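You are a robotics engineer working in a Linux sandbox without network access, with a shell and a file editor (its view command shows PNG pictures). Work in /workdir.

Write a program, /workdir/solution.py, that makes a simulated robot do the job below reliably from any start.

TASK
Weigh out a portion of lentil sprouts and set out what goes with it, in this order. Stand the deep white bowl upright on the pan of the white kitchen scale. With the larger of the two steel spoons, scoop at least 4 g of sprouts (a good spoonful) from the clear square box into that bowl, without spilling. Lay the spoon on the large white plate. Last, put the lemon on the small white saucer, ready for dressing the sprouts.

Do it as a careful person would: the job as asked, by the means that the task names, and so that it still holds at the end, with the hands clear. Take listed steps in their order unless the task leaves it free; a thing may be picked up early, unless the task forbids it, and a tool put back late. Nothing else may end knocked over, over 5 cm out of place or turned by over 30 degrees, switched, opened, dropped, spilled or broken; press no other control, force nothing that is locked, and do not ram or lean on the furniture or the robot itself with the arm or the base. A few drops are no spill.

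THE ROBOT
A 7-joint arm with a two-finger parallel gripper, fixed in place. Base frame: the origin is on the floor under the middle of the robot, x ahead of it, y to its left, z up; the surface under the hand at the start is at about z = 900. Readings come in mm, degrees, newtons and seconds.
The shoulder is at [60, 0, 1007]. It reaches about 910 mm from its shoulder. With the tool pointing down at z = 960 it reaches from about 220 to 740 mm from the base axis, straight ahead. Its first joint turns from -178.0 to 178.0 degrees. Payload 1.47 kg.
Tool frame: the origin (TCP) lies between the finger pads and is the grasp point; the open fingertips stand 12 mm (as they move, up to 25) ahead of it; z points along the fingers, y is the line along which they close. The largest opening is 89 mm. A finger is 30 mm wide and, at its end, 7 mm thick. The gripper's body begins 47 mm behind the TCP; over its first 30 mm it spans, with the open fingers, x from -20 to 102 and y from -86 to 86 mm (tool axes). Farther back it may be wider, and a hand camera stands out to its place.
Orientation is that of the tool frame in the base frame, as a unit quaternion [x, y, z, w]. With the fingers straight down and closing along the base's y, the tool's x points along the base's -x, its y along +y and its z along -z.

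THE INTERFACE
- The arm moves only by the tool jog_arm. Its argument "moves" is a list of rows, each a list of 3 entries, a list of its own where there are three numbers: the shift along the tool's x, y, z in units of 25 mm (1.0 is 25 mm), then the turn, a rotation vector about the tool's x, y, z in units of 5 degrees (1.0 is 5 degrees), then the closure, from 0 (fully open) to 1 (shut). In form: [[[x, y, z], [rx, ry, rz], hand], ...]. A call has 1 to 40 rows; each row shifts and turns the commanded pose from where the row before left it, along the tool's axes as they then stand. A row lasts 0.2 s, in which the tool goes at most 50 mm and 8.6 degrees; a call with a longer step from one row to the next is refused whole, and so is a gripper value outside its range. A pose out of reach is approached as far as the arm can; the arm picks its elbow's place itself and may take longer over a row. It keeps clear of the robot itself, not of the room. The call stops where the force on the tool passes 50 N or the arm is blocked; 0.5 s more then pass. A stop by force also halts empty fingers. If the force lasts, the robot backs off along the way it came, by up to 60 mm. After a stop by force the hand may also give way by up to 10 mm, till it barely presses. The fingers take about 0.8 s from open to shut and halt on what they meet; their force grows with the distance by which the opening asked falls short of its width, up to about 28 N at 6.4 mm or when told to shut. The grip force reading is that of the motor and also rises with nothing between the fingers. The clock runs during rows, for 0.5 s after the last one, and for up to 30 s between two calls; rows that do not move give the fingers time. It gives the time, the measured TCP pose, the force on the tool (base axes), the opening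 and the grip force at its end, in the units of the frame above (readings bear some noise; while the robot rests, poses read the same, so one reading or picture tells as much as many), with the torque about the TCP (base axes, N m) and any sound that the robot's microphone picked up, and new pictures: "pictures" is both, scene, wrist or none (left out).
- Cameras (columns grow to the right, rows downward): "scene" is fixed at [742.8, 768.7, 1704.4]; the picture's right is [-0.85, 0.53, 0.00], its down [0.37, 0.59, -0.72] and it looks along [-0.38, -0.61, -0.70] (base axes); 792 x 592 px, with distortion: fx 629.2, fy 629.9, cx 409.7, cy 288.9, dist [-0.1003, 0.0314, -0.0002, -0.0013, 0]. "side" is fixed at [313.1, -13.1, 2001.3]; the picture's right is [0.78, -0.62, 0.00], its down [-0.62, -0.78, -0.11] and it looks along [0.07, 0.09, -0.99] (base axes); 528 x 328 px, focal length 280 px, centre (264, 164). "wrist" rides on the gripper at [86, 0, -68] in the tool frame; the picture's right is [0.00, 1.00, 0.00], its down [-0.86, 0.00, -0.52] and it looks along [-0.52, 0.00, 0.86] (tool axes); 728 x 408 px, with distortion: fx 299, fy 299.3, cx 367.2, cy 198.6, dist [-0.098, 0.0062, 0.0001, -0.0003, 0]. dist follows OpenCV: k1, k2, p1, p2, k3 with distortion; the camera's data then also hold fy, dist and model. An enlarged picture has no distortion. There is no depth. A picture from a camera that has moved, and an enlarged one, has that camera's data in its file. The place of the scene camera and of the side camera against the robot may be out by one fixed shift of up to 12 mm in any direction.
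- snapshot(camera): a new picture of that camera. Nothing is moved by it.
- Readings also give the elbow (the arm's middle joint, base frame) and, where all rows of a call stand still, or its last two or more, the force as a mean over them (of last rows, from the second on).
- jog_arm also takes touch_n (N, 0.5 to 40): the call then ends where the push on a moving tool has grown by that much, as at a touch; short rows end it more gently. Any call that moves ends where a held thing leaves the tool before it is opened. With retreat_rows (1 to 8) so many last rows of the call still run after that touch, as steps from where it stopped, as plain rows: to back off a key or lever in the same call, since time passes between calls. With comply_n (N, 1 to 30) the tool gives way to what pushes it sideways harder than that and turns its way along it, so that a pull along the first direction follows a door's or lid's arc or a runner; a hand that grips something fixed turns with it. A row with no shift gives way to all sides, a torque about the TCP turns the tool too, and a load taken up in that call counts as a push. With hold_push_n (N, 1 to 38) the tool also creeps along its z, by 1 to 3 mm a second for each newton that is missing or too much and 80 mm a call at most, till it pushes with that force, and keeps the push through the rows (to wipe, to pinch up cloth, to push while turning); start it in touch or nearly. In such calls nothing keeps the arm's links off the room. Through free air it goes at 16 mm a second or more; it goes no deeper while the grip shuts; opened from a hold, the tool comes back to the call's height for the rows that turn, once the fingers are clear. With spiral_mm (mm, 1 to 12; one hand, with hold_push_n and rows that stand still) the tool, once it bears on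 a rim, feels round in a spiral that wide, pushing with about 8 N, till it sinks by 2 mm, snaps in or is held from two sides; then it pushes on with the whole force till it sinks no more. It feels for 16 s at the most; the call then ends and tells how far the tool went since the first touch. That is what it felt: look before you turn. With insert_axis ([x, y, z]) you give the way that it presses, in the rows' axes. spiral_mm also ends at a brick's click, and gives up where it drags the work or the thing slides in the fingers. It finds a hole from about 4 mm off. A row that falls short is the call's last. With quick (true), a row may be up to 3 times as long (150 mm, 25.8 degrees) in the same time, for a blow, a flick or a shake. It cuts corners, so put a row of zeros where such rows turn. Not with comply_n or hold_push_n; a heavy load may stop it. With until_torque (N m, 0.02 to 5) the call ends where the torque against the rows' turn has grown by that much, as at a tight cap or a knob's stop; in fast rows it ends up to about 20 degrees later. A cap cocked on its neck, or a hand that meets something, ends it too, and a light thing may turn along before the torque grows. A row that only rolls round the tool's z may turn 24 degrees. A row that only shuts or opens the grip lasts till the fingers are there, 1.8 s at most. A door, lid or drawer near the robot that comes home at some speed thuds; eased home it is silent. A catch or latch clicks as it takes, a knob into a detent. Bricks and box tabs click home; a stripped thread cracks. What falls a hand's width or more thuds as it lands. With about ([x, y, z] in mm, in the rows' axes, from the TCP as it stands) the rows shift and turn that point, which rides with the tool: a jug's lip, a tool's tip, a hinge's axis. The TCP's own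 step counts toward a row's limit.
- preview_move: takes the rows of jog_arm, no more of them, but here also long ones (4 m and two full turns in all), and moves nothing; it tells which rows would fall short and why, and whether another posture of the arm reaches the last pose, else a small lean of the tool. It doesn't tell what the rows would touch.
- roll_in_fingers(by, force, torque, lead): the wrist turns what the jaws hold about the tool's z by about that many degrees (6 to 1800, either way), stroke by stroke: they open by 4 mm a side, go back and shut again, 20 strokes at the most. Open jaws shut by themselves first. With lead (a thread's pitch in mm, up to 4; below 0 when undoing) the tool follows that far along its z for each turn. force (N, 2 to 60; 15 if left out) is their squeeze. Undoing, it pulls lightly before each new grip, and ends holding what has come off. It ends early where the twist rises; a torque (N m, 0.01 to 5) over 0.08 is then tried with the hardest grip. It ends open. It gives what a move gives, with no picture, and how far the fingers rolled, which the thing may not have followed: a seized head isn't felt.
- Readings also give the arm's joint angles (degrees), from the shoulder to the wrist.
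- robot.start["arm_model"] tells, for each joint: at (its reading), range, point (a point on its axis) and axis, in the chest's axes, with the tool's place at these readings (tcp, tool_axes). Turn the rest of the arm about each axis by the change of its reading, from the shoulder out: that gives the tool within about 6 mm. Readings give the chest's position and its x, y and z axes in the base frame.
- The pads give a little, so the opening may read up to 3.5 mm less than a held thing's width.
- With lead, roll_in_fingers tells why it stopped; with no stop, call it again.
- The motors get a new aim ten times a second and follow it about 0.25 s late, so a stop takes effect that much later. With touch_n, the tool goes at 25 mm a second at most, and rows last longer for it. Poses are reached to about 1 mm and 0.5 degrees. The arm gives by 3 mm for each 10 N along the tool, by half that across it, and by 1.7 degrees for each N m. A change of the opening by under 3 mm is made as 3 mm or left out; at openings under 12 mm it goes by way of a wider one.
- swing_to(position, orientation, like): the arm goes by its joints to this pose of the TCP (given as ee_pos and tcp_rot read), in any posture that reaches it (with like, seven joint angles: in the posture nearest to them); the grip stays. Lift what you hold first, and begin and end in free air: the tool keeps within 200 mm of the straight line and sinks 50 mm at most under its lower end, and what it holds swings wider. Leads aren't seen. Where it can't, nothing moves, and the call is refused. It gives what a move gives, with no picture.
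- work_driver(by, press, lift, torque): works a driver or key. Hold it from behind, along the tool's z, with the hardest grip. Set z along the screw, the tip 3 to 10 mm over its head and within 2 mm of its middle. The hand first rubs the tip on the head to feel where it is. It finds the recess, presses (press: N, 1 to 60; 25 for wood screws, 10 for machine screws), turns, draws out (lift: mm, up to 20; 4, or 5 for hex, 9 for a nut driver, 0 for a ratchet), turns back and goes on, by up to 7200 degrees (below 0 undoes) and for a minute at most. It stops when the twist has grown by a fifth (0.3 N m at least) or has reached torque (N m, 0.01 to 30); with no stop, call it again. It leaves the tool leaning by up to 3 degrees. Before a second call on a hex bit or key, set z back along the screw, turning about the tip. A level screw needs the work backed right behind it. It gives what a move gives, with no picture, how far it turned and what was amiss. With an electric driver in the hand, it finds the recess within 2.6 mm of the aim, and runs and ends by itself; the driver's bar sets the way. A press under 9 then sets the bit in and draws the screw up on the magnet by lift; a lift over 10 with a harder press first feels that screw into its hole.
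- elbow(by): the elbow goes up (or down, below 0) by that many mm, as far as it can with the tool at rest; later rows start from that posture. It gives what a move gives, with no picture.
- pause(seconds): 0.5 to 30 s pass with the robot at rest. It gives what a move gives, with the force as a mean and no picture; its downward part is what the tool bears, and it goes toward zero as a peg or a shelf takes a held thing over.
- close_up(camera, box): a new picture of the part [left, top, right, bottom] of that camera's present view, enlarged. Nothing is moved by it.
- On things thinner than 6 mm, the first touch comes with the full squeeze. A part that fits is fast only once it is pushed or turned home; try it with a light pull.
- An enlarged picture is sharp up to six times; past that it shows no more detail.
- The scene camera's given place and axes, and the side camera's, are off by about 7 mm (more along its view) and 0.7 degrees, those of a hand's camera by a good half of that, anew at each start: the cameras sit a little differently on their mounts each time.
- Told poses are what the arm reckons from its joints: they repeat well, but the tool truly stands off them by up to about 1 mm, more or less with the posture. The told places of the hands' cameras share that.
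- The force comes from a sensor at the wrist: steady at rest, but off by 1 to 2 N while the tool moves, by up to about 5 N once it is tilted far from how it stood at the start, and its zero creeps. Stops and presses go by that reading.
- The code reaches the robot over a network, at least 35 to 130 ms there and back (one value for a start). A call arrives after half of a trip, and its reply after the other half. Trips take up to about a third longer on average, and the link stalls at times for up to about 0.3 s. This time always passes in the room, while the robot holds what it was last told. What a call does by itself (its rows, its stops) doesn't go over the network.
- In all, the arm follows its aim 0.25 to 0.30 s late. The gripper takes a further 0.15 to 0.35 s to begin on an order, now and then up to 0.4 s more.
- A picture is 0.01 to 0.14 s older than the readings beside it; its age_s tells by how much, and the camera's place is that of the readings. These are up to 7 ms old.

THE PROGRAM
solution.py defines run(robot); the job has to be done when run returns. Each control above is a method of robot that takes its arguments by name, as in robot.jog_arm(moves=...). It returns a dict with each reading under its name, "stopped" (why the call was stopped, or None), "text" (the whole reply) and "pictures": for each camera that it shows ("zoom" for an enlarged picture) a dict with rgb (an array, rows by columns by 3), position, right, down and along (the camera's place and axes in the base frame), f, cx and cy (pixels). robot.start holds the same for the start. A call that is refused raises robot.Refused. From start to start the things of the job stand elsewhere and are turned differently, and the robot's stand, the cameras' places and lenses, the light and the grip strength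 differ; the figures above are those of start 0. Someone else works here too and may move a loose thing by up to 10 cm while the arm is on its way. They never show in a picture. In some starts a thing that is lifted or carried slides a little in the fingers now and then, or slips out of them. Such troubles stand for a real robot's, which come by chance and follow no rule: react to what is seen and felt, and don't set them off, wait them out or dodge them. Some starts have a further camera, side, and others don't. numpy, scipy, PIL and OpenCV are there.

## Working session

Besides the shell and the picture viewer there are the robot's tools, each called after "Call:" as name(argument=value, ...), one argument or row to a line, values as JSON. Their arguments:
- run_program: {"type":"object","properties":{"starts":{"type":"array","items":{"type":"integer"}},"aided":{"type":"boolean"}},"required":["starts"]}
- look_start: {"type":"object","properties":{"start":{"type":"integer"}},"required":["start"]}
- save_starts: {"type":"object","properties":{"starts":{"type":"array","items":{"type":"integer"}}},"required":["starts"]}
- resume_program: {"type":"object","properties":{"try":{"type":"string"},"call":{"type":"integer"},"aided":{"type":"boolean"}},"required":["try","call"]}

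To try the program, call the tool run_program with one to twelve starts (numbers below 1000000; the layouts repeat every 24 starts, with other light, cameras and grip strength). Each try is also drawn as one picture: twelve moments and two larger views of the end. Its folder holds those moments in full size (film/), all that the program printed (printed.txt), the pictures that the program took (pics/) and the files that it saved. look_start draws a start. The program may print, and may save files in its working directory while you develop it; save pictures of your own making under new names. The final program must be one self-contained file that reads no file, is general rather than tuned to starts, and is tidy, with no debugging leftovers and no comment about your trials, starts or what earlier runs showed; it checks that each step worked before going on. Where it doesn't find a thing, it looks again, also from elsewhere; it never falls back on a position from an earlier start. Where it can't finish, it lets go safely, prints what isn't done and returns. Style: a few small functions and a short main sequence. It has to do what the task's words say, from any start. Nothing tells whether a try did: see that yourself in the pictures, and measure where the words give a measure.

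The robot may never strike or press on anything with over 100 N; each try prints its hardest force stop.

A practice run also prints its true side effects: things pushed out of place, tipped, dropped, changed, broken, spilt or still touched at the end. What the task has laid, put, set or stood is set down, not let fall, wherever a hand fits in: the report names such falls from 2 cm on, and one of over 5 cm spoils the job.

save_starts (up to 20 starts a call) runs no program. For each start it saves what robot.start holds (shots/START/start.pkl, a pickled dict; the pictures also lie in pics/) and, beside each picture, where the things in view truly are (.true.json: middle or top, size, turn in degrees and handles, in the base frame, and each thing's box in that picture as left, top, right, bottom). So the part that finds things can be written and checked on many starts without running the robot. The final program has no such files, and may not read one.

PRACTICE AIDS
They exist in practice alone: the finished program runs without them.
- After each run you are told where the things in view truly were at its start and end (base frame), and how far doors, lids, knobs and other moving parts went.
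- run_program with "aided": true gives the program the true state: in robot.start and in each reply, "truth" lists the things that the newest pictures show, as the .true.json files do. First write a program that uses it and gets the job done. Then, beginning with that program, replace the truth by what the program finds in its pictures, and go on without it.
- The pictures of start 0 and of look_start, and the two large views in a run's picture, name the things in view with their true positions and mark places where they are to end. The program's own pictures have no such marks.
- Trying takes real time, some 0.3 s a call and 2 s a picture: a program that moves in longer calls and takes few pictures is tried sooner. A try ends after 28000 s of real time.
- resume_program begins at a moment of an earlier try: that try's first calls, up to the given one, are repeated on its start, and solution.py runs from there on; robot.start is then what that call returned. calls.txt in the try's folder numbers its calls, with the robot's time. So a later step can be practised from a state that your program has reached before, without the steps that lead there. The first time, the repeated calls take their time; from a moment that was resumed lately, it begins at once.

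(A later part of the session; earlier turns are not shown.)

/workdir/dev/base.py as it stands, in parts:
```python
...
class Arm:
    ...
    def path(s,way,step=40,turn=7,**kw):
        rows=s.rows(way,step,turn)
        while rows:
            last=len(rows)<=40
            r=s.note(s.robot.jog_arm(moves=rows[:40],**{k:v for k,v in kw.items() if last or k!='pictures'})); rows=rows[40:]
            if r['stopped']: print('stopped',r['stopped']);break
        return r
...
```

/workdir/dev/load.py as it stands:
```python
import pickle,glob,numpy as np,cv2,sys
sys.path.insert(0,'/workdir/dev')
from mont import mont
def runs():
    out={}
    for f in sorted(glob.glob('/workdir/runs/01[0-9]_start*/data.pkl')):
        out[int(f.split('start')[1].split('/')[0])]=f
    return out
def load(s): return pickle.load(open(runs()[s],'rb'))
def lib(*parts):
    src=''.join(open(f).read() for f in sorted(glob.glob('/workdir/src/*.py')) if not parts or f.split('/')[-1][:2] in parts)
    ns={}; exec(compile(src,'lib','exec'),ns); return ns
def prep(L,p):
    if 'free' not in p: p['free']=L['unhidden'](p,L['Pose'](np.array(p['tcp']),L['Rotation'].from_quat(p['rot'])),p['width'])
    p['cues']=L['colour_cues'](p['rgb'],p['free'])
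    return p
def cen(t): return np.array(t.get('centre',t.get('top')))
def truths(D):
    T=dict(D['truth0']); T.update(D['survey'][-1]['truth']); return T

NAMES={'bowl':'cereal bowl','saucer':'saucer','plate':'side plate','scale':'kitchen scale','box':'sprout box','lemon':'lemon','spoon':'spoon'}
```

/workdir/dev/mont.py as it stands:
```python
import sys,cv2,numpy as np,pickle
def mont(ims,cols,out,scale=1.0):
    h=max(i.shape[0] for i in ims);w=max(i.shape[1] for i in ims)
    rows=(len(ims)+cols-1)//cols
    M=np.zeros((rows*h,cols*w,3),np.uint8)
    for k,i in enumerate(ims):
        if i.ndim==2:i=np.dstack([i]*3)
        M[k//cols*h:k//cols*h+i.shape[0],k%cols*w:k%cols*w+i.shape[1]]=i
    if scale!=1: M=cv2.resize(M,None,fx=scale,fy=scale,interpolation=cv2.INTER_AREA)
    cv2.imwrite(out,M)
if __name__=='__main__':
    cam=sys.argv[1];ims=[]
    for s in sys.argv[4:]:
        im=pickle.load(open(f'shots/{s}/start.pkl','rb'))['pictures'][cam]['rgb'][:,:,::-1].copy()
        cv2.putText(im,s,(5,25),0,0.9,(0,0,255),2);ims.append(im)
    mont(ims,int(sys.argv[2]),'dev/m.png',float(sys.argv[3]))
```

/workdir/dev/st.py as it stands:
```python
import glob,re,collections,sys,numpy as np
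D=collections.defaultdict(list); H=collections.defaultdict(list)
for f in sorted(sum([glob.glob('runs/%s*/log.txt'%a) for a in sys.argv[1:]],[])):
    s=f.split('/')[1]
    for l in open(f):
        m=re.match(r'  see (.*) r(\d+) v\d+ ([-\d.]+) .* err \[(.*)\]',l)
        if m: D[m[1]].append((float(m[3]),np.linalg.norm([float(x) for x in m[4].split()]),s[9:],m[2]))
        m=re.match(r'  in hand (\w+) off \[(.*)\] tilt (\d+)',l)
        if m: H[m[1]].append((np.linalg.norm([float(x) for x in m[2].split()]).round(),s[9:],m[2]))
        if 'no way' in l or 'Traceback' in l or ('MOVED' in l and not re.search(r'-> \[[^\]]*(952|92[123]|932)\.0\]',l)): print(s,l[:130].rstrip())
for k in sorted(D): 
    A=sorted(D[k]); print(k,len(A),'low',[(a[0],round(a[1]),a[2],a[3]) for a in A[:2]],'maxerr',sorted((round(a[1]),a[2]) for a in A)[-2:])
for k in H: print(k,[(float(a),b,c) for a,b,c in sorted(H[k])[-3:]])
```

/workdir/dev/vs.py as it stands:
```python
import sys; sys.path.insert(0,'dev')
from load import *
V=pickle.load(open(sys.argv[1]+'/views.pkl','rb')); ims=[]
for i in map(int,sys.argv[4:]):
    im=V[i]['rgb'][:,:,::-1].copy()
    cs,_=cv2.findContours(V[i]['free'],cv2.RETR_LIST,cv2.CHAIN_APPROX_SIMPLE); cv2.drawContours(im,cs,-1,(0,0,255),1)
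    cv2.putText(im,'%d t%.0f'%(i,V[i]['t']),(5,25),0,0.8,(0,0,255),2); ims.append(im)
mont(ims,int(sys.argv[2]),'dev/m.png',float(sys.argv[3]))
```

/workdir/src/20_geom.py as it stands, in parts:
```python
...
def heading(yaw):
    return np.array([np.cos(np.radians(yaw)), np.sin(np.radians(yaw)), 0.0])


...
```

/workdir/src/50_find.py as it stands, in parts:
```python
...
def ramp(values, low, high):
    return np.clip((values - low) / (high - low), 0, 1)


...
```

Call:
run_program(
  starts=[96,97,98,99,100,101,102,103,104,105,106,107],
  aided=true,
)

```text
start 96: the program ran to its end; ended at 243 s after 185 calls; force stops 0; side effects: none; picture: runs/024_start96/film.png
truly, at the start (base frame, mm): cereal bowl middle [369.0, -221.0, 934.0], turned -104.0 degrees; kitchen scale pan top [643.0, -182.0, 918.0], turned -90.0 degrees; spoon middle [370.0, 30.0, 909.0], turned 0.0 degrees; sprout box middle [570.0, 50.0, 933.0], turned -90.0 degrees; side plate middle [391.0, 477.0, 910.0], turned -77.0 degrees; lemon middle [406.0, -50.0, 928.0], turned -163.0 degrees; saucer middle [557.0, 246.0, 909.0], turned -105.0 degrees; kitchen scale tare button middle [539.0, -237.0, 919.0], slid to -0.0 (shut 0.0, open 2.0); kitchen scale middle [625.0, -182.0, 909.0], turned -90.0 degrees; sponge middle [550.0, -545.0, 916.0]
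truly, at the end (base frame, mm): cereal bowl middle [646.0, -181.0, 952.0], turned -164.0 degrees; kitchen scale pan top [643.0, -182.0, 918.0], turned -90.0 degrees; spoon middle [392.0, 478.0, 923.0], turned 55.0 degrees; sprout box middle [570.0, 50.0, 933.0], turned -90.0 degrees; side plate middle [391.0, 477.0, 910.0], turned -77.0 degrees; lemon middle [560.0, 245.0, 932.0], turned -153.0 degrees; saucer middle [557.0, 246.0, 909.0], turned -105.0 degrees; bottle cap middle [734.0, 443.0, 1086.0], turned -70.0 degrees; oil bottle middle [734.0, 443.0, 996.0], turned -70.0 degrees; box lid middle [870.0, 150.0, 905.0], turned -90.0 degrees
truly, parts that move: kitchen scale tare button slides from 0 (shut) to 2 (open) mm: -0 at the start, -0 to -0 on the way, -0 at the end; kettle switch turns from 0 (shut) to 14 (open) degrees: 0 at the start, 0 to 0 on the way, 0 at the end; dial turns from 0 (shut) to 355 (open) degrees: 0 at the start, 0 to 0 on the way, 0 at the end; kettle lid turns from 0 (shut) to 82 (open) degrees: -0 at the start, -0 to -0 on the way, -0 at the end; top counter drawer slides from 0 (shut) to 475 (open) mm: 0 at the start, 0 to 0 on the way, 0 at the end; mill head turns from 0 (shut) to 360 (open) degrees: 0 at the start, 0 to 0 on the way, 0 at the end; second counter drawer slides from 0 (shut) to 475 (open) mm: 0 at the start, 0 to 0 on the way, 0 at the end
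Setback: the spoon slipped out of the fingers
8 g of sprouts in the bowl
Done.

start 97: the program ran to its end; ended at 203 s after 144 calls; force stops 0; side effects: none; picture: runs/024_start97/film.png
truly, at the start (base frame, mm): cereal bowl middle [370.0, -250.0, 934.0], turned -90.0 degrees; kitchen scale pan top [643.0, -232.0, 918.0], turned -90.0 degrees; spoon middle [366.0, 0.0, 909.0], turned 139.0 degrees; sprout box middle [570.0, 0.0, 933.0], turned -90.0 degrees; side plate middle [362.0, 432.0, 910.0], turned -140.0 degrees; lemon middle [390.0, -120.0, 928.0], turned 0.0 degrees; saucer middle [667.0, 209.0, 909.0], turned 74.0 degrees; kitchen scale tare button middle [539.0, -287.0, 919.0], slid to -0.0 (shut 0.0, open 2.0)
truly, at the end (base frame, mm): cereal bowl middle [648.0, -231.0, 952.0], turned -152.0 degrees; kitchen scale pan top [643.0, -232.0, 918.0], turned -90.0 degrees; spoon middle [360.0, 435.0, 922.0], turned 55.0 degrees; sprout box middle [570.0, 0.0, 933.0], turned -90.0 degrees; side plate middle [362.0, 432.0, 910.0], turned -141.0 degrees; lemon middle [664.0, 209.0, 932.0], turned 20.0 degrees; saucer middle [667.0, 209.0, 909.0], turned 74.0 degrees; bottle cap middle [734.0, 393.0, 1086.0], turned -70.0 degrees; oil bottle middle [734.0, 393.0, 996.0], turned -70.0 degrees; box lid middle [870.0, 100.0, 905.0], turned -90.0 degrees; fruit dish middle [875.0, 463.0, 938.0], turned -90.0 degrees
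truly, parts that move: kitchen scale tare button slides from 0 (shut) to 2 (open) mm: -0 at the start, -0 to -0 on the way, -0 at the end; kettle switch turns from 0 (shut) to 14 (open) degrees: 0 at the start, 0 to 0 on the way, 0 at the end; dial turns from 0 (shut) to 355 (open) degrees: 0 at the start, 0 to 0 on the way, 0 at the end; kettle lid turns from 0 (shut) to 82 (open) degrees: -0 at the start, -0 to -0 on the way, -0 at the end
7 g of sprouts in the bowl
Done.

start 98: the program ran to its end; ended at 193 s after 143 calls; force stops 0; side effects: none; picture: runs/024_start98/film.png
truly, at the start (base frame, mm): cereal bowl middle [491.0, 206.0, 934.0], turned 135.0 degrees; kitchen scale pan top [654.0, 397.0, 918.0], turned -45.0 degrees; spoon middle [219.0, 460.0, 909.0], turned -14.0 degrees; sprout box middle [438.0, 509.0, 933.0], turned -45.0 degrees; side plate middle [25.0, 638.0, 910.0], turned -155.0 degrees; lemon middle [396.0, 297.0, 928.0], turned 45.0 degrees; saucer middle [332.0, 727.0, 909.0], turned -138.0 degrees
truly, at the end (base frame, mm): cereal bowl middle [657.0, 399.0, 952.0], turned 61.0 degrees; kitchen scale pan top [654.0, 397.0, 918.0], turned -45.0 degrees; spoon middle [25.0, 637.0, 923.0], turned 93.0 degrees; sprout box middle [438.0, 509.0, 933.0], turned -45.0 degrees; side plate middle [25.0, 638.0, 910.0], turned -155.0 degrees; lemon middle [331.0, 723.0, 932.0], turned 65.0 degrees; saucer middle [332.0, 727.0, 909.0], turned -138.0 degrees; bottle cap middle [276.0, 903.0, 1086.0], turned -25.0 degrees; oil bottle middle [276.0, 903.0, 996.0], turned -25.0 degrees; box lid middle [580.0, 792.0, 905.0], turned -45.0 degrees
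truly, parts that move: kitchen scale tare button slides from 0 (shut) to 2 (open) mm: -0 at the start, -0 to -0 on the way, -0 at the end; dial turns from 0 (shut) to 355 (open) degrees: 0 at the start, 0 to 0 on the way, 0 at the end; kettle switch turns from 0 (shut) to 14 (open) degrees: 0 at the start, 0 to 0 on the way, 0 at the end; top counter drawer slides from 0 (shut) to 475 (open) mm: 0 at the start, 0 to 0 on the way, 0 at the end
6 g of sprouts in the bowl
Done.

start 99: the program ran to its end; ended at 377 s after 304 calls; force stops 0; side effects: none; picture: runs/024_start99/film.png
truly, at the start (base frame, mm): cereal bowl middle [154.0, -297.0, 934.0], turned -47.0 degrees; kitchen scale pan top [397.0, -513.0, 918.0], turned -135.0 degrees; spoon middle [392.0, -107.0, 909.0], turned 170.0 degrees; sprout box middle [509.0, -297.0, 933.0], turned -135.0 degrees; side plate middle [540.0, 30.0, 910.0], turned -38.0 degrees; lemon middle [297.0, -255.0, 928.0], turned -45.0 degrees; saucer middle [776.0, -37.0, 909.0], turned 41.0 degrees
truly, at the end (base frame, mm): cereal bowl middle [400.0, -513.0, 952.0], turned -105.0 degrees; kitchen scale pan top [397.0, -513.0, 918.0], turned -135.0 degrees; spoon middle [392.0, -107.0, 909.0], turned 170.0 degrees; sprout box middle [509.0, -297.0, 933.0], turned -135.0 degrees; side plate middle [540.0, 30.0, 910.0], turned -38.0 degrees; lemon middle [297.0, -255.0, 928.0], turned -45.0 degrees; saucer middle [776.0, -37.0, 909.0], turned 41.0 degrees; kitchen scale tare button middle [284.0, -478.0, 919.0], slid to -0.0 (shut 0.0, open 2.0); kitchen scale middle [384.0, -500.0, 909.0], turned -135.0 degrees
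truly, parts that move: kitchen scale tare button slides from 0 (shut) to 2 (open) mm: -0 at the start, -0 to -0 on the way, -0 at the end; kettle switch turns from 0 (shut) to 14 (open) degrees: 0 at the start, 0 to 0 on the way, 0 at the end; dial turns from 0 (shut) to 355 (open) degrees: 0 at the start, 0 to 0 on the way, 0 at the end; kettle lid turns from 0 (shut) to 82 (open) degrees: -0 at the start, -0 to -0 on the way, -0 at the end
Setback: lost sight of the spoon
Setback: lost sight of the spoon
Setback: lost sight of the spoon
Setback: lost sight of the spoon
Setback: lost sight of the spoon
Setback: lost sight of the spoon
Not done: sprouts in the bowl, spoon on the plate, lemon on the saucer

start 100: the program ran to its end; ended at 199 s after 143 calls; force stops 0; side effects: none; picture: runs/024_start100/film.png
truly, at the start (base frame, mm): cereal bowl middle [419.0, 184.0, 934.0], turned 136.0 degrees; kitchen scale pan top [583.0, 397.0, 918.0], turned -45.0 degrees; spoon middle [194.0, 371.0, 909.0], turned -148.0 degrees; sprout box middle [368.0, 509.0, 933.0], turned -45.0 degrees; side plate middle [23.0, 537.0, 910.0], turned 138.0 degrees; lemon middle [330.0, 320.0, 928.0], turned -120.0 degrees; saucer middle [197.0, 684.0, 909.0], turned -149.0 degrees
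truly, at the end (base frame, mm): cereal bowl middle [587.0, 399.0, 952.0], turned 65.0 degrees; kitchen scale pan top [583.0, 397.0, 918.0], turned -45.0 degrees; spoon middle [24.0, 541.0, 922.0], turned 93.0 degrees; sprout box middle [368.0, 509.0, 933.0], turned -45.0 degrees; side plate middle [23.0, 537.0, 910.0], turned 138.0 degrees; lemon middle [199.0, 687.0, 932.0], turned -101.0 degrees; saucer middle [197.0, 684.0, 909.0], turned -149.0 degrees; bottle cap middle [205.0, 903.0, 1086.0], turned -25.0 degrees; oil bottle middle [205.0, 903.0, 996.0], turned -25.0 degrees; box lid middle [509.0, 792.0, 905.0], turned -45.0 degrees
truly, parts that move: kitchen scale tare button slides from 0 (shut) to 2 (open) mm: -0 at the start, -0 to -0 on the way, -0 at the end; kettle switch turns from 0 (shut) to 14 (open) degrees: 0 at the start, 0 to 0 on the way, 0 at the end; dial turns from 0 (shut) to 355 (open) degrees: 0 at the start, 0 to 0 on the way, 0 at the end; kettle lid turns from 0 (shut) to 82 (open) degrees: -0 at the start, -0 to -0 on the way, -0 at the end
7 g of sprouts in the bowl
Done.

start 101: the program ran to its end; ended at 210 s after 144 calls; force stops 0; side effects: none; picture: runs/024_start101/film.png
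truly, at the start (base frame, mm): cereal bowl middle [385.0, -142.0, 934.0], turned 84.0 degrees; kitchen scale pan top [643.0, -82.0, 918.0], turned -90.0 degrees; spoon middle [289.0, 131.0, 909.0], turned -91.0 degrees; sprout box middle [570.0, 150.0, 933.0], turned -90.0 degrees; side plate middle [367.0, 422.0, 910.0], turned -118.0 degrees; lemon middle [391.0, 65.0, 928.0], turned -33.0 degrees; saucer middle [662.0, 397.0, 909.0], turned 74.0 degrees; kitchen scale tare button middle [539.0, -137.0, 919.0], slid to -0.0 (shut 0.0, open 2.0); kitchen scale middle [625.0, -82.0, 909.0], turned -90.0 degrees; sponge middle [550.0, -445.0, 916.0]; kettle switch middle [748.0, -354.0, 938.0], turned to 0.0 degrees (shut 0.0, open 14.0)
truly, at the end (base frame, mm): cereal bowl middle [649.0, -82.0, 952.0], turned 18.0 degrees; kitchen scale pan top [643.0, -82.0, 918.0], turned -90.0 degrees; spoon middle [371.0, 422.0, 923.0], turned 54.0 degrees; sprout box middle [570.0, 150.0, 933.0], turned -90.0 degrees; side plate middle [367.0, 422.0, 910.0], turned -118.0 degrees; lemon middle [657.0, 394.0, 932.0], turned 36.0 degrees; saucer middle [662.0, 397.0, 909.0], turned 74.0 degrees; bottle cap middle [734.0, 543.0, 1086.0], turned -70.0 degrees; oil bottle middle [734.0, 543.0, 996.0], turned -70.0 degrees; box lid middle [870.0, 250.0, 905.0], turned -90.0 degrees
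truly, parts that move: kitchen scale tare button slides from 0 (shut) to 2 (open) mm: -0 at the start, -0 to -0 on the way, -0 at the end; kettle switch turns from 0 (shut) to 14 (open) degrees: 0 at the start, 0 to 0 on the way, 0 at the end; dial turns from 0 (shut) to 355 (open) degrees: 0 at the start, 0 to 0 on the way, 0 at the end; kettle lid turns from 0 (shut) to 82 (open) degrees: -0 at the start, -0 to -0 on the way, -0 at the end; top counter drawer slides from 0 (shut) to 475 (open) mm: 0 at the start, 0 to 0 on the way, 0 at the end
7 g of sprouts in the bowl
Done.

start 102: the program ran to its end; ended at 207 s after 145 calls; force stops 0; side effects: none; picture: runs/024_start102/film.png
truly, at the start (base frame, mm): cereal bowl middle [440.0, -201.0, 934.0], turned -148.0 degrees; kitchen scale pan top [643.0, -32.0, 918.0], turned -90.0 degrees; spoon middle [315.0, 163.0, 909.0], turned -98.0 degrees; sprout box middle [570.0, 200.0, 933.0], turned -90.0 degrees; side plate middle [365.0, 527.0, 910.0], turned -171.0 degrees; lemon middle [414.0, 59.0, 928.0], turned 76.0 degrees; saucer middle [579.0, 535.0, 909.0], turned 168.0 degrees
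truly, at the end (base frame, mm): cereal bowl middle [648.0, -29.0, 952.0], turned 159.0 degrees; kitchen scale pan top [643.0, -32.0, 918.0], turned -90.0 degrees; spoon middle [366.0, 532.0, 923.0], turned 60.0 degrees; sprout box middle [570.0, 200.0, 933.0], turned -90.0 degrees; side plate middle [365.0, 527.0, 910.0], turned -171.0 degrees; lemon middle [575.0, 533.0, 932.0], turned 50.0 degrees; saucer middle [579.0, 535.0, 909.0], turned 168.0 degrees; bottle cap middle [734.0, 593.0, 1086.0], turned -70.0 degrees; oil bottle middle [734.0, 593.0, 996.0], turned -70.0 degrees; tumbler middle [600.0, 800.0, 946.0], turned -90.0 degrees; box lid middle [870.0, 300.0, 905.0], turned -90.0 degrees
truly, parts that move: kitchen scale tare button slides from 0 (shut) to 2 (open) mm: -0 at the start, -0 to -0 on the way, -0 at the end; kettle switch turns from 0 (shut) to 14 (open) degrees: 0 at the start, 0 to 0 on the way, 0 at the end; dial turns from 0 (shut) to 355 (open) degrees: 0 at the start, 0 to 0 on the way, 0 at the end
7 g of sprouts in the bowl
Done.

start 103: the program ran to its end; ended at 203 s after 143 calls; force stops 0; side effects: none; picture: runs/024_start103/film.png
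truly, at the start (base frame, mm): cereal bowl middle [496.0, 156.0, 934.0], turned 134.0 degrees; kitchen scale pan top [619.0, 362.0, 918.0], turned -45.0 degrees; spoon middle [276.0, 318.0, 909.0], turned 45.0 degrees; sprout box middle [403.0, 474.0, 933.0], turned -45.0 degrees; side plate middle [135.0, 452.0, 910.0], turned -42.0 degrees; lemon middle [319.0, 237.0, 928.0], turned 108.0 degrees; saucer middle [210.0, 669.0, 909.0], turned 131.0 degrees
truly, at the end (base frame, mm): cereal bowl middle [620.0, 369.0, 952.0], turned 69.0 degrees; kitchen scale pan top [619.0, 362.0, 918.0], turned -45.0 degrees; spoon middle [136.0, 453.0, 922.0], turned 79.0 degrees; sprout box middle [403.0, 474.0, 933.0], turned -45.0 degrees; side plate middle [135.0, 452.0, 910.0], turned -42.0 degrees; lemon middle [209.0, 663.0, 932.0], turned 79.0 degrees; saucer middle [210.0, 669.0, 909.0], turned 131.0 degrees; bottle cap middle [240.0, 868.0, 1086.0], turned -25.0 degrees; oil bottle middle [240.0, 868.0, 996.0], turned -25.0 degrees; tumbler middle [0.0, 919.0, 946.0], turned -45.0 degrees
truly, parts that move: kitchen scale tare button slides from 0 (shut) to 2 (open) mm: -0 at the start, -0 to -0 on the way, -0 at the end; kettle switch turns from 0 (shut) to 14 (open) degrees: 0 at the start, 0 to 0 on the way, 0 at the end; dial turns from 0 (shut) to 355 (open) degrees: 0 at the start, 0 to 0 on the way, 0 at the end; kettle lid turns from 0 (shut) to 82 (open) degrees: -0 at the start, -0 to -0 on the way, -0 at the end; top counter drawer slides from 0 (shut) to 475 (open) mm: 0 at the start, 0 to 0 on the way, 0 at the end
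8 g of sprouts in the bowl
Done.

start 104: the program ran to its end; ended at 211 s after 154 calls; force stops 0; side effects: none; picture: runs/024_start104/film.png
truly, at the start (base frame, mm): cereal bowl middle [366.0, 144.0, 934.0], turned -141.0 degrees; kitchen scale pan top [583.0, 397.0, 918.0], turned -45.0 degrees; spoon middle [220.0, 359.0, 909.0], turned -160.0 degrees; sprout box middle [367.0, 509.0, 933.0], turned -45.0 degrees; side plate middle [65.0, 501.0, 910.0], turned 51.0 degrees; lemon middle [293.0, 279.0, 928.0], turned 39.0 degrees; saucer middle [137.0, 759.0, 909.0], turned 121.0 degrees
truly, at the end (base frame, mm): cereal bowl middle [586.0, 402.0, 952.0], turned 155.0 degrees; kitchen scale pan top [583.0, 397.0, 918.0], turned -45.0 degrees; spoon middle [64.0, 503.0, 922.0], turned 89.0 degrees; sprout box middle [367.0, 509.0, 933.0], turned -45.0 degrees; side plate middle [65.0, 501.0, 910.0], turned 51.0 degrees; lemon middle [137.0, 755.0, 932.0], turned 88.0 degrees; saucer middle [137.0, 759.0, 909.0], turned 121.0 degrees; bottle cap middle [205.0, 903.0, 1086.0], turned -25.0 degrees; oil bottle middle [205.0, 903.0, 996.0], turned -25.0 degrees; tumbler middle [-36.0, 955.0, 946.0], turned -45.0 degrees
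truly, parts that move: kitchen scale tare button slides from 0 (shut) to 2 (open) mm: -0 at the start, -0 to -0 on the way, -0 at the end; kettle switch turns from 0 (shut) to 14 (open) degrees: 0 at the start, 0 to 0 on the way, 0 at the end; dial turns from 0 (shut) to 355 (open) degrees: 0 at the start, 0 to 0 on the way, 0 at the end; kettle lid turns from 0 (shut) to 82 (open) degrees: -0 at the start, -0 to -0 on the way, -0 at the end
9 g of sprouts in the bowl
Done.

start 105: the program ran to its end; ended at 216 s after 154 calls; force stops 0; side effects: none; picture: runs/024_start105/film.png
truly, at the start (base frame, mm): cereal bowl middle [380.0, 156.0, 934.0], turned 62.0 degrees; kitchen scale pan top [583.0, 397.0, 918.0], turned -45.0 degrees; spoon middle [225.0, 360.0, 909.0], turned -150.0 degrees; sprout box middle [367.0, 509.0, 933.0], turned -45.0 degrees; side plate middle [85.0, 509.0, 910.0], turned -45.0 degrees; lemon middle [325.0, 297.0, 928.0], turned 45.0 degrees; saucer middle [185.0, 693.0, 909.0], turned 144.0 degrees; kitchen scale tare button middle [549.0, 284.0, 919.0], slid to -0.0 (shut 0.0, open 2.0); kitchen scale middle [570.0, 384.0, 909.0], turned -45.0 degrees
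truly, at the end (base frame, mm): cereal bowl middle [586.0, 401.0, 952.0], turned -13.0 degrees; kitchen scale pan top [583.0, 397.0, 918.0], turned -45.0 degrees; spoon middle [83.0, 512.0, 923.0], turned 87.0 degrees; sprout box middle [367.0, 509.0, 933.0], turned -45.0 degrees; side plate middle [85.0, 509.0, 910.0], turned -45.0 degrees; lemon middle [185.0, 688.0, 932.0], turned 77.0 degrees; saucer middle [185.0, 693.0, 909.0], turned 144.0 degrees; bottle cap middle [205.0, 903.0, 1086.0], turned -25.0 degrees; oil bottle middle [205.0, 903.0, 996.0], turned -25.0 degrees; box lid middle [509.0, 792.0, 905.0], turned -45.0 degrees
truly, parts that move: kitchen scale tare button slides from 0 (shut) to 2 (open) mm: -0 at the start, -0 to -0 on the way, -0 at the end; kettle switch turns from 0 (shut) to 14 (open) degrees: 0 at the start, 0 to 0 on the way, 0 at the end; dial turns from 0 (shut) to 355 (open) degrees: 0 at the start, 0 to 0 on the way, 0 at the end; kettle lid turns from 0 (shut) to 82 (open) degrees: -0 at the start, -0 to -0 on the way, -0 at the end
7 g of sprouts in the bowl
Done.

start 106: the program ran to its end; ended at 204 s after 144 calls; force stops 0; side effects: none; picture: runs/024_start106/film.png
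truly, at the start (base frame, mm): cereal bowl middle [501.0, 104.0, 934.0], turned 169.0 degrees; kitchen scale pan top [654.0, 326.0, 918.0], turned -45.0 degrees; spoon middle [261.0, 392.0, 909.0], turned -42.0 degrees; sprout box middle [438.0, 438.0, 933.0], turned -45.0 degrees; side plate middle [-6.0, 570.0, 910.0], turned 119.0 degrees; lemon middle [308.0, 192.0, 928.0], turned -58.0 degrees; saucer middle [269.0, 656.0, 909.0], turned 138.0 degrees
truly, at the end (base frame, mm): cereal bowl middle [656.0, 328.0, 952.0], turned 105.0 degrees; kitchen scale pan top [654.0, 326.0, 918.0], turned -45.0 degrees; spoon middle [-5.0, 572.0, 922.0], turned 97.0 degrees; sprout box middle [438.0, 438.0, 933.0], turned -45.0 degrees; side plate middle [-6.0, 570.0, 910.0], turned 119.0 degrees; lemon middle [271.0, 658.0, 932.0], turned -101.0 degrees; saucer middle [269.0, 656.0, 909.0], turned 137.0 degrees; bottle cap middle [276.0, 832.0, 1086.0], turned -25.0 degrees; oil bottle middle [276.0, 832.0, 996.0], turned -25.0 degrees; tumbler middle [35.0, 884.0, 946.0], turned -45.0 degrees; box lid middle [580.0, 721.0, 905.0], turned -45.0 degrees
truly, parts that move: kitchen scale tare button slides from 0 (shut) to 2 (open) mm: -0 at the start, -0 to -0 on the way, -0 at the end; kettle switch turns from 0 (shut) to 14 (open) degrees: 0 at the start, 0 to 0 on the way, 0 at the end; dial turns from 0 (shut) to 355 (open) degrees: 0 at the start, 0 to 0 on the way, 0 at the end
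6 g of sprouts in the bowl
Done.

start 107: the program ran to its end; ended at 207 s after 158 calls; force stops 0; side effects: none; picture: runs/024_start107/film.png
truly, at the start (base frame, mm): cereal bowl middle [404.0, -239.0, 934.0], turned -80.0 degrees; kitchen scale pan top [643.0, -182.0, 918.0], turned -90.0 degrees; spoon middle [356.0, 83.0, 909.0], turned -9.0 degrees; sprout box middle [570.0, 50.0, 933.0], turned -90.0 degrees; side plate middle [337.0, 387.0, 910.0], turned -13.0 degrees; lemon middle [405.0, -51.0, 928.0], turned -84.0 degrees; saucer middle [567.0, 284.0, 909.0], turned -96.0 degrees; bottle cap middle [734.0, 443.0, 1086.0], turned -70.0 degrees; oil bottle middle [734.0, 443.0, 996.0], turned -70.0 degrees
truly, at the end (base frame, mm): cereal bowl middle [647.0, -180.0, 952.0], turned -125.0 degrees; kitchen scale pan top [643.0, -182.0, 918.0], turned -90.0 degrees; spoon middle [337.0, 390.0, 923.0], turned 54.0 degrees; sprout box middle [570.0, 50.0, 933.0], turned -90.0 degrees; side plate middle [337.0, 387.0, 910.0], turned -13.0 degrees; lemon middle [561.0, 284.0, 932.0], turned 34.0 degrees; saucer middle [567.0, 284.0, 909.0], turned -96.0 degrees; bottle cap middle [734.0, 443.0, 1086.0], turned -70.0 degrees; oil bottle middle [734.0, 443.0, 996.0], turned -70.0 degrees; box lid middle [870.0, 150.0, 905.0], turned -90.0 degrees
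truly, parts that move: kitchen scale tare button slides from 0 (shut) to 2 (open) mm: -0 at the start, -0 to -0 on the way, -0 at the end; kettle switch turns from 0 (shut) to 14 (open) degrees: 0 at the start, 0 to 0 on the way, 0 at the end; dial turns from 0 (shut) to 355 (open) degrees: 0 at the start, 0 to 0 on the way, 0 at the end; top counter drawer slides from 0 (shut) to 475 (open) mm: 0 at the start, 0 to 0 on the way, 0 at the end
8 g of sprouts in the bowl
Done.
```

```bash
cd /workdir; python3 dev/st.py 024; grep "see spoon" runs/024_start99/log.txt | head -14; grep mount runs/024_start99/log.txt;  python3 dev/vs.py runs/024_start99 3 0.7 3 4 5 14 15 16; cat dev/ch.py dev/cv.py dev/ev2.py
```

```text
024_start104   MOVED cereal bowl [366.0, 144.0, 934.0] -141.0 -> [440.0, 176.0, 934.0] -139.0 tilt 0
024_start105   MOVED cereal bowl [380.0, 156.0, 934.0] 62.0 -> [430.0, 239.0, 934.0] 63.0 tilt 0
024_start107   MOVED cereal bowl [404.0, -239.0, 934.0] -80.0 -> [358.0, -325.0, 934.0] -78.0 tilt 0
024_start96   MOVED spoon [370.0, 30.0, 909.0] 0.0 -> [343.0, 31.0, 909.0] -1.0 tilt 14
024_start99   MOVED cereal bowl [154.0, -297.0, 934.0] -47.0 -> [135.0, -363.0, 934.0] -48.0 tilt 0
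024_start99   no way [-21. 224. 931.   9. -30.  -0.] would fall short: row 15 (row 15: joint 2, 4 at its end (1 is at the shoulder); short by
bowl 48 low [(0.08, 85, '107', '30'), (0.1, 58, '105', '30')] maxerr [(58, '105'), (85, '107')]
bowl on scale 34 low [(0.55, 1, '102', '130'), (0.55, 6, '104', '130')] maxerr [(6, '105'), (6, '106')]
box 34 low [(0.5, 5, '103', '30'), (0.52, 4, '98', '680')] maxerr [(6, '97'), (8, '103')]
lemon 45 low [(0.77, 6, '98', '130'), (0.78, 8, '96', '30')] maxerr [(7, '97'), (8, '96')]
plate 34 low [(0.74, 2, '101', '30'), (0.75, 2, '103', '30')] maxerr [(3, '97'), (4, '98')]
saucer 34 low [(0.66, 2, '103', '130'), (0.68, 1, '105', '130')] maxerr [(8, '101'), (8, '99')]
scale 36 low [(0.59, 5, '97', '30'), (0.62, 5, '97', '130')] maxerr [(6, '99'), (8, '103')]
spoon 68 low [(0.28, 3, '99', '130'), (0.28, 4, '99', '130')] maxerr [(129, '99'), (131, '99')]
spoon on plate 11 low [(0.6, 4, '107', '130'), (0.6, 7, '98', '130')] maxerr [(7, '98'), (9, '102')]
bowl [(4.0, '104', '3. 2. 1.'), (4.0, '106', '3. 2. 0.'), (5.0, '104', '3. 3. 2.')]
spoon [(5.0, '102', ' 5. -0. -0.'), (5.0, '102', '5. 0. 0.'), (5.0, '102', '5. 0. 0.')]
lemon [(6.0, '105', '-6. -0. -1.'), (6.0, '96', ' 6.  1. -1.'), (6.0, '98', '-6.  1. -2.')]
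  see spoon r680 v7 0.42 [ 391. -107.] 169 err [-1.  0.]
  see spoon r130 v17 0.34 [ 394. -110.] 166 err [ 2. -3.]
  see spoon r130 v18 0.29 [ 395. -109.] 167 err [ 3. -2.]
  see spoon r130 v19 0.30 [ 395. -109.] 167 err [ 3. -2.]
  see spoon r130 v20 0.31 [ 393. -108.] 168 err [ 1. -1.]
  see spoon r680 v28 0.41 [ 392. -108.] 169 err [ 0. -1.]
  see spoon r130 v29 0.35 [ 393. -109.] 168 err [ 1. -2.]
  see spoon r130 v30 0.31 [ 393. -109.] 168 err [ 1. -2.]
  see spoon r130 v31 0.30 [ 394. -110.] 166 err [ 2. -3.]
  see spoon r130 v32 0.32 [ 393. -109.] 168 err [ 1. -2.]
  see spoon r680 v40 0.41 [ 391. -108.] 169 err [-1. -1.]
  see spoon r130 v41 0.34 [ 394. -111.] 166 err [ 2. -4.]
  see spoon r130 v42 0.29 [ 394. -109.] 168 err [ 2. -2.]
  see spoon r130 v43 0.28 [ 394. -110.] 166 err [ 2. -3.]
  mount [-0.3  0.1  6.5]
import sys; sys.path.insert(0,'dev')
from load import *
L=lib(); globals().update(L)
N=dict(NAMES); N.update({'bowl on scale':'cereal bowl','spoon on plate':'spoon'})
name=sys.argv[1]; ims=[]; k=KINDS[name]
for a in sys.argv[4:]:
    r,i=a.split(':'); V=pickle.load(open(glob.glob('runs/'+r)[0]+'/views.pkl','rb')); v=V[int(i)]
    v['cues']=colour_cues(v['rgb'],v['free']); t=v['truth'][N[name]]
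    f=locate(name,[v],np.array(t['centre']),130)
    ch=Chart(f.p,140,1.0); im=ch.draw(v,v['rgb'],k.height)[:,:,::-1].astype(np.uint8).copy()
    m,seen=mosaic([v],ch,k.cue,k.height); m=np.dstack([((m+.5)*255).astype(np.uint8)]*3)
    for q in (im,m):
        for part in k.parts:
            cv2.polylines(q,[(part@np.array([heading(f.yaw)[:2],heading(f.yaw+90)[:2]])+140).astype(np.int32)],True,(0,0,255),1)
        cv2.circle(q,tuple(((np.array(t['centre'])-f.p)[:2]+140).astype(int).tolist()),2,(0,255,0),-1)
    cv2.putText(im,'%s %.2f h%.0f'%(a[-6:],f.score,v['position'][2]-k.height),(5,18),0,0.55,(0,0,255),2); ims+=[im,m]
mont(ims,int(sys.argv[2]),'dev/m.png',float(sys.argv[3]))
import sys; sys.path.insert(0,'dev')
from load import *
L=lib(); globals().update(L)
cue=sys.argv[1]; ims=[]
for a in sys.argv[4:]:
    r,i=a.split(':'); V=pickle.load(open(glob.glob('runs/'+r)[0]+'/views.pkl','rb')); v=V[int(i)]
    c=colour_cues(v['rgb'],v['free']); ims+= [v['rgb'][:,:,::-1]]+[(c[k]*255).astype(np.uint8) for k in cue.split(',')]
mont(ims,int(sys.argv[2]),'dev/m.png',float(sys.argv[3]))
"""variants of the cues: true score, error, best score more than 25 mm from the truth"""
import sys,time; sys.path.insert(0,'/workdir/dev')
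from load import *
from multiprocessing import Pool
cv2.setNumThreads(1)
src=''.join(open(f).read() for f in sorted(glob.glob('/workdir/src/*.py')))
exec(open(sys.argv[1]).read())
LIBS=[]
for var in VARIANTS:
    s=src
    for a,b in zip(var[::2],var[1::2]):
        assert a in s,a
        s=s.replace(a,b)
    ns={}; exec(compile(s,'lib','exec'),ns); LIBS.append(ns)
N=dict(NAMES); N.update({'bowl on scale':'cereal bowl','spoon on plate':'spoon'})
def one(d):
    V=pickle.load(open(d+'/views.pkl','rb')); out=[]
    for k,L in enumerate(LIBS):
        for v in V: v.pop('cues',None)
        for i,v in enumerate(V):
            for name,n,c,r in v.get('asks',[]):
                t=v['truth'].get(N.get(name))
                if name not in KINDS or n not in NS or t is None: continue
                vs=V[i-n+1:i+1]
                for p in vs:
                    if 'cues' not in p: p['cues']=L['colour_cues'](p['rgb'],p['free'])
                if r==30 and np.linalg.norm((c-t['centre'])[:2])>20: continue
                f=L['locate'](name,vs,c if n==1 else np.array(t['centre']),min(r,130))
                g=L['locate'](name,vs,np.array(t['centre'])+L['heading'](t['yaw']+90)*(85 if n==1 else 230),40 if n==1 else 150)
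                out.append((name,n,str(v['held']),k,d[-10:],i,f.score,np.linalg.norm((f.p-t['centre'])[:2]),g.score))
    return out
if __name__=='__main__':
    R=sum(Pool(2).map(one,sorted(sum([glob.glob('runs/%s*'%a) for a in sys.argv[2:]],[]))),[])
    for key in sorted({r[:4] for r in R}):
        S=[r for r in R if r[:4]==key]; w=min(S,key=lambda r:r[6])
        print(key,len(S),'score',np.percentile([r[6] for r in S],[0,10,50]).round(2),w[4:6],'err',np.percentile([r[7] for r in S],[50,100]).round(1),'false',np.percentile([r[8] for r in S],[50,100]).round(2))
```

View /workdir/dev/m.png

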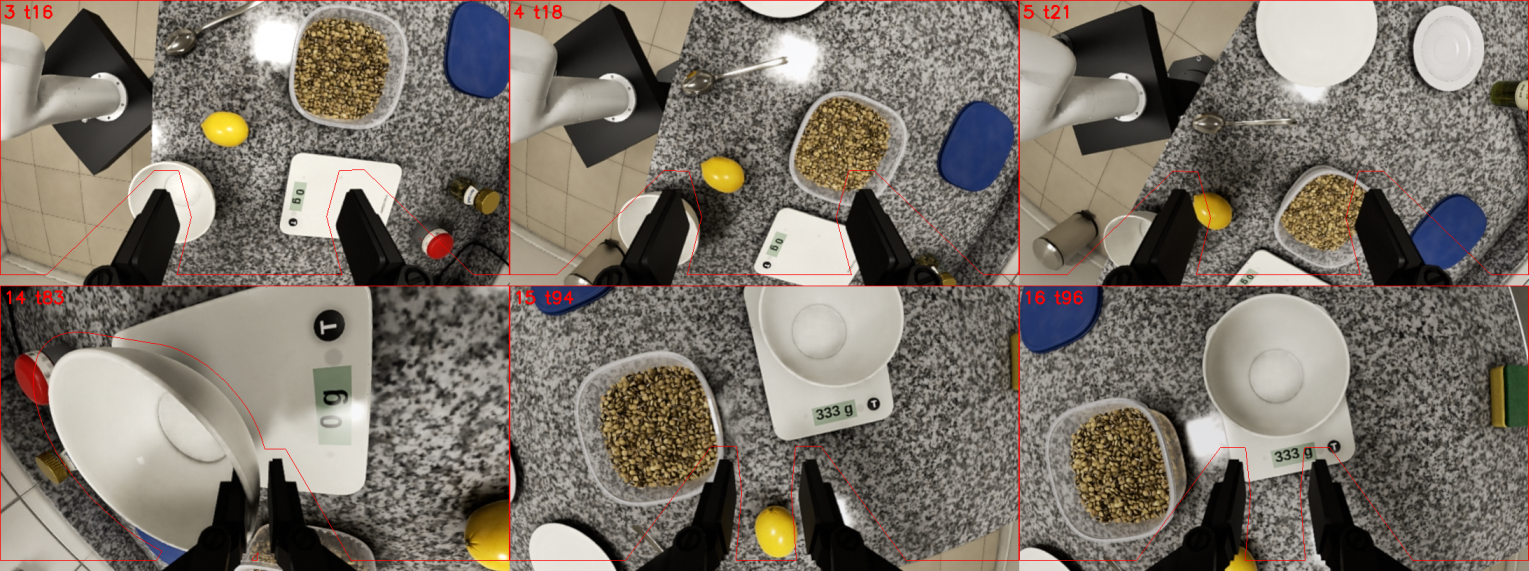

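```bash
cd /workdir && python3 dev/cv.py steel,clear 3 0.68 024_start99:17 024_start99:18 024_start99:5 024_start98:14
```

```text
(no output)
```

View /workdir/dev/m.png

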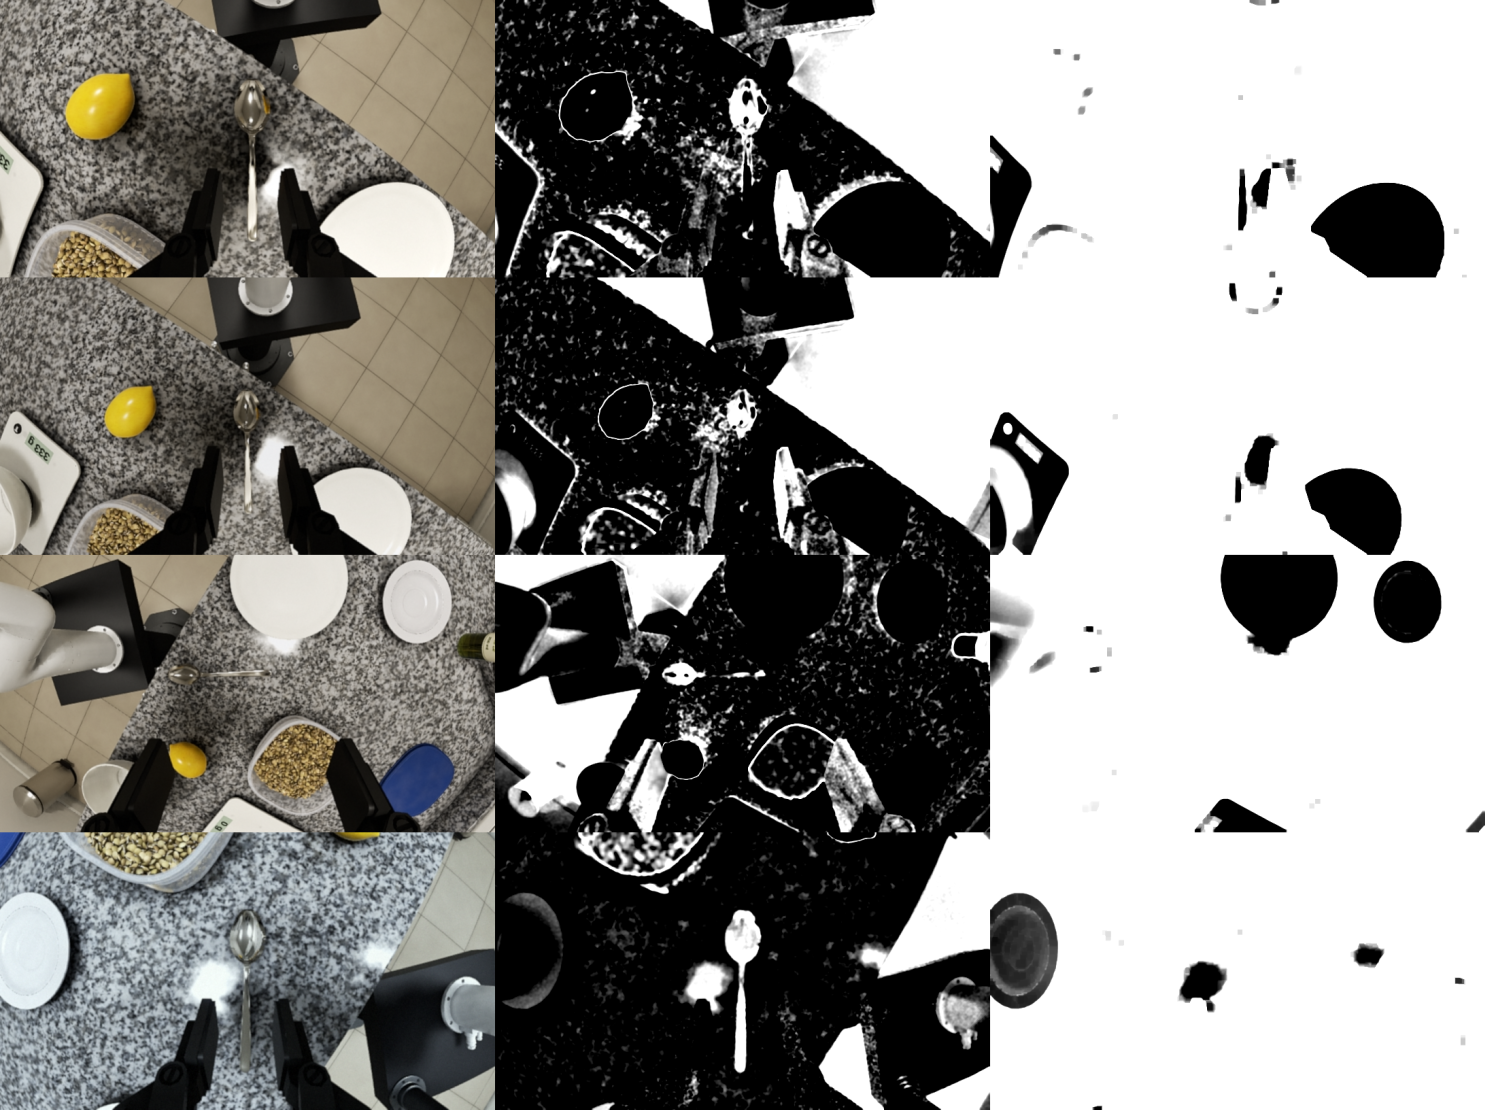

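```bash
cd /workdir && cat > dev/t8.py <<'E'
import sys; sys.path.insert(0,'dev')
from load import *
L=lib(); globals().update(L)
ims=[]
for a in sys.argv[1:]:
    r,i=a.split(':'); V=pickle.load(open(glob.glob('runs/'+r)[0]+'/views.pkl','rb')); v=V[int(i)]
    ims.append(v['rgb'][:,:,::-1])
    rgb=cv2.blur(v['rgb'].astype(np.float32),(3,3)); grey=rgb.mean(2)
    for b in (5,7):
        g=np.sqrt(np.maximum(cv2.cornerMinEigenVal(np.log(grey+20),b),0))
        speckle = cv2.blur(np.abs(grey - cv2.blur(grey, (9, 9))), (9, 9)) / (grey + 20)
        granite = (speckle > 0.06) & (np.ptp(rgb, axis=2) < 0.25 * rgb.max(2)) & (grey > 40) & (v['free'] > 0)
        ims.append((255*ramp(g/np.median(g[granite]),0.6,0.3)).astype(np.uint8))
mont(ims,3,'dev/m.png',0.68)
E
python3 dev/t8.py 024_start99:17 024_start99:18 024_start99:5 024_start98:14
```

```text
(no output)
```

View /workdir/dev/m.png

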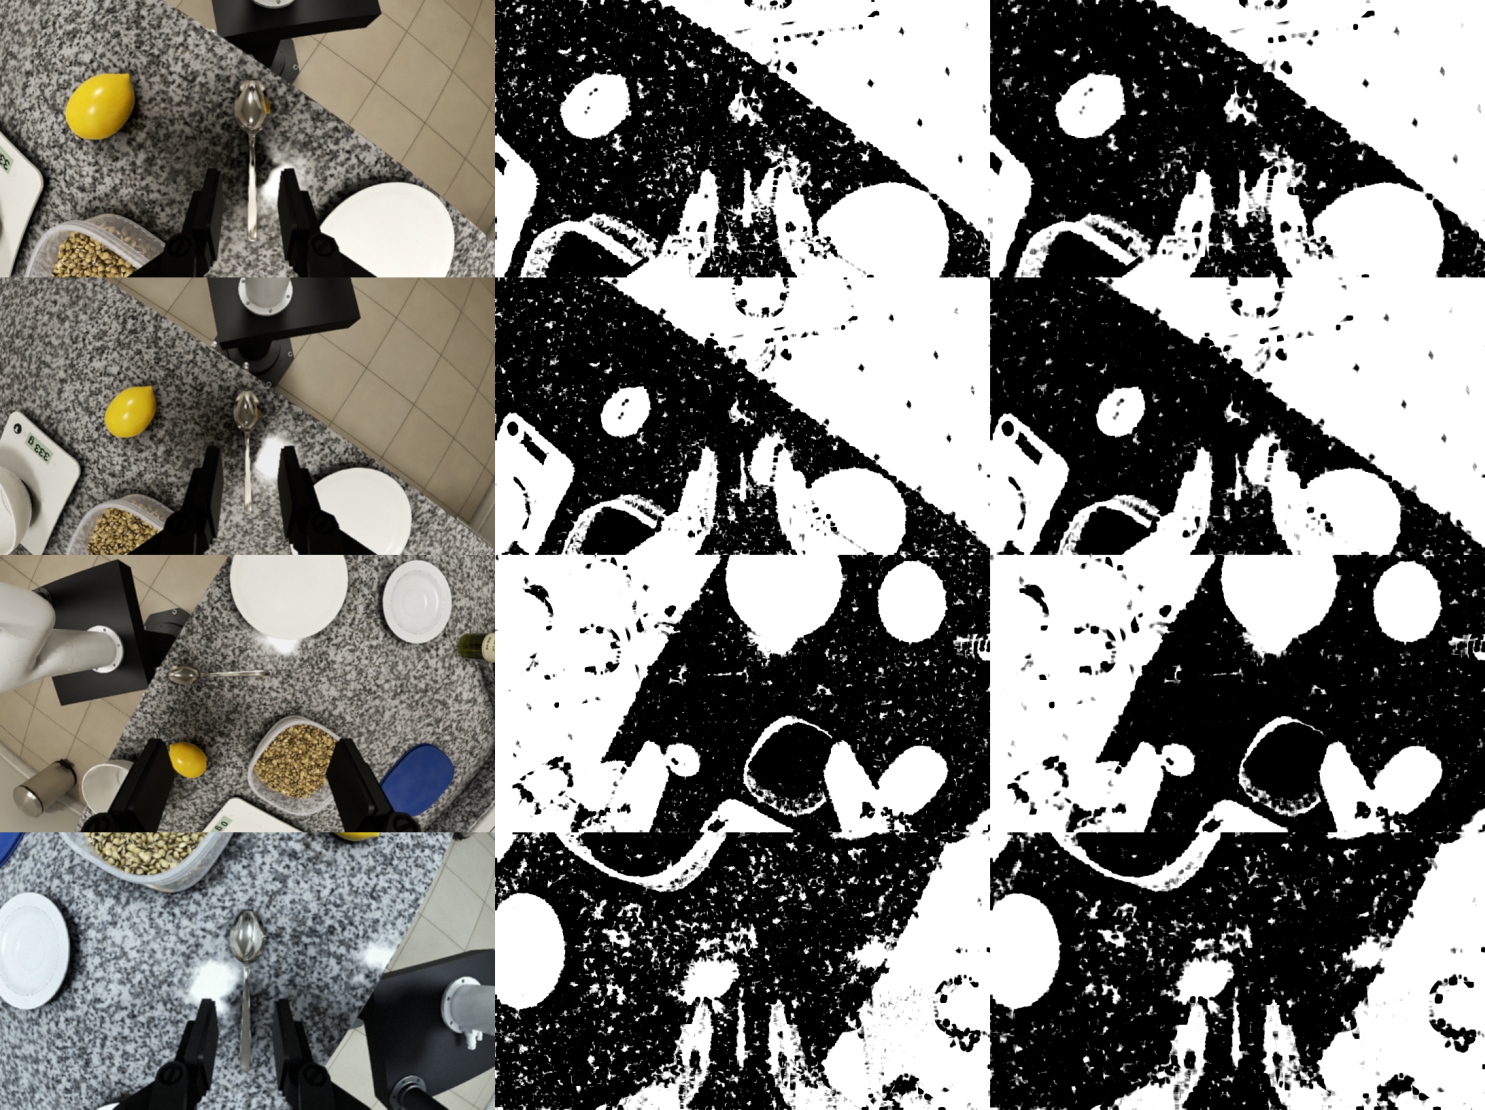

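```bash
cd /workdir && cat > dev/t8.py <<'E'
import sys,time; sys.path.insert(0,'dev')
from load import *
L=lib(); globals().update(L)
ims=[]
def strokes(n):
    return [cv2.line(np.zeros((2*n+1,2*n+1),np.uint8),*np.round([n+n*heading(a)[:2],n-n*heading(a)[:2]]).astype(int).tolist(),1) for a in range(0,180,10)]
for a in sys.argv[1:]:
    r,i=a.split(':'); V=pickle.load(open(glob.glob('runs/'+r)[0]+'/views.pkl','rb')); v=V[int(i)]
    ims.append(v['rgb'][:,:,::-1])
    rgb=cv2.blur(v['rgb'].astype(np.float32),(3,3)); grey=rgb.mean(2)
    speckle = cv2.blur(np.abs(grey - cv2.blur(grey, (9, 9))), (9, 9)) / (grey + 20)
    granite = (speckle > 0.06) & (np.ptp(rgb, axis=2) < 0.25 * rgb.max(2)) & (grey > 40) & (v['free'] > 0)
    for n in (8,14):
        t=time.time()
        g=np.min([cv2.morphologyEx(grey,cv2.MORPH_GRADIENT,k) for k in strokes(n)],0)/(grey+20)
        print(time.time()-t,np.median(g[granite]))
        ims.append((255*ramp(g/np.median(g[granite]),0.6,0.3)).astype(np.uint8))
mont(ims,3,'dev/m.png',0.68)
E
python3 dev/t8.py 024_start99:17 024_start99:18 024_start99:5 024_start98:14
```

```text
0.03908348083496094 0.30931807
0.024782657623291016 0.43262696
0.03099822998046875 0.3018707
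0.022099971771240234 0.41406548
0.016246318817138672 0.28421032
0.023639678955078125 0.39073095
0.015514373779296875 0.27646416
0.023398399353027344 0.3876303
```

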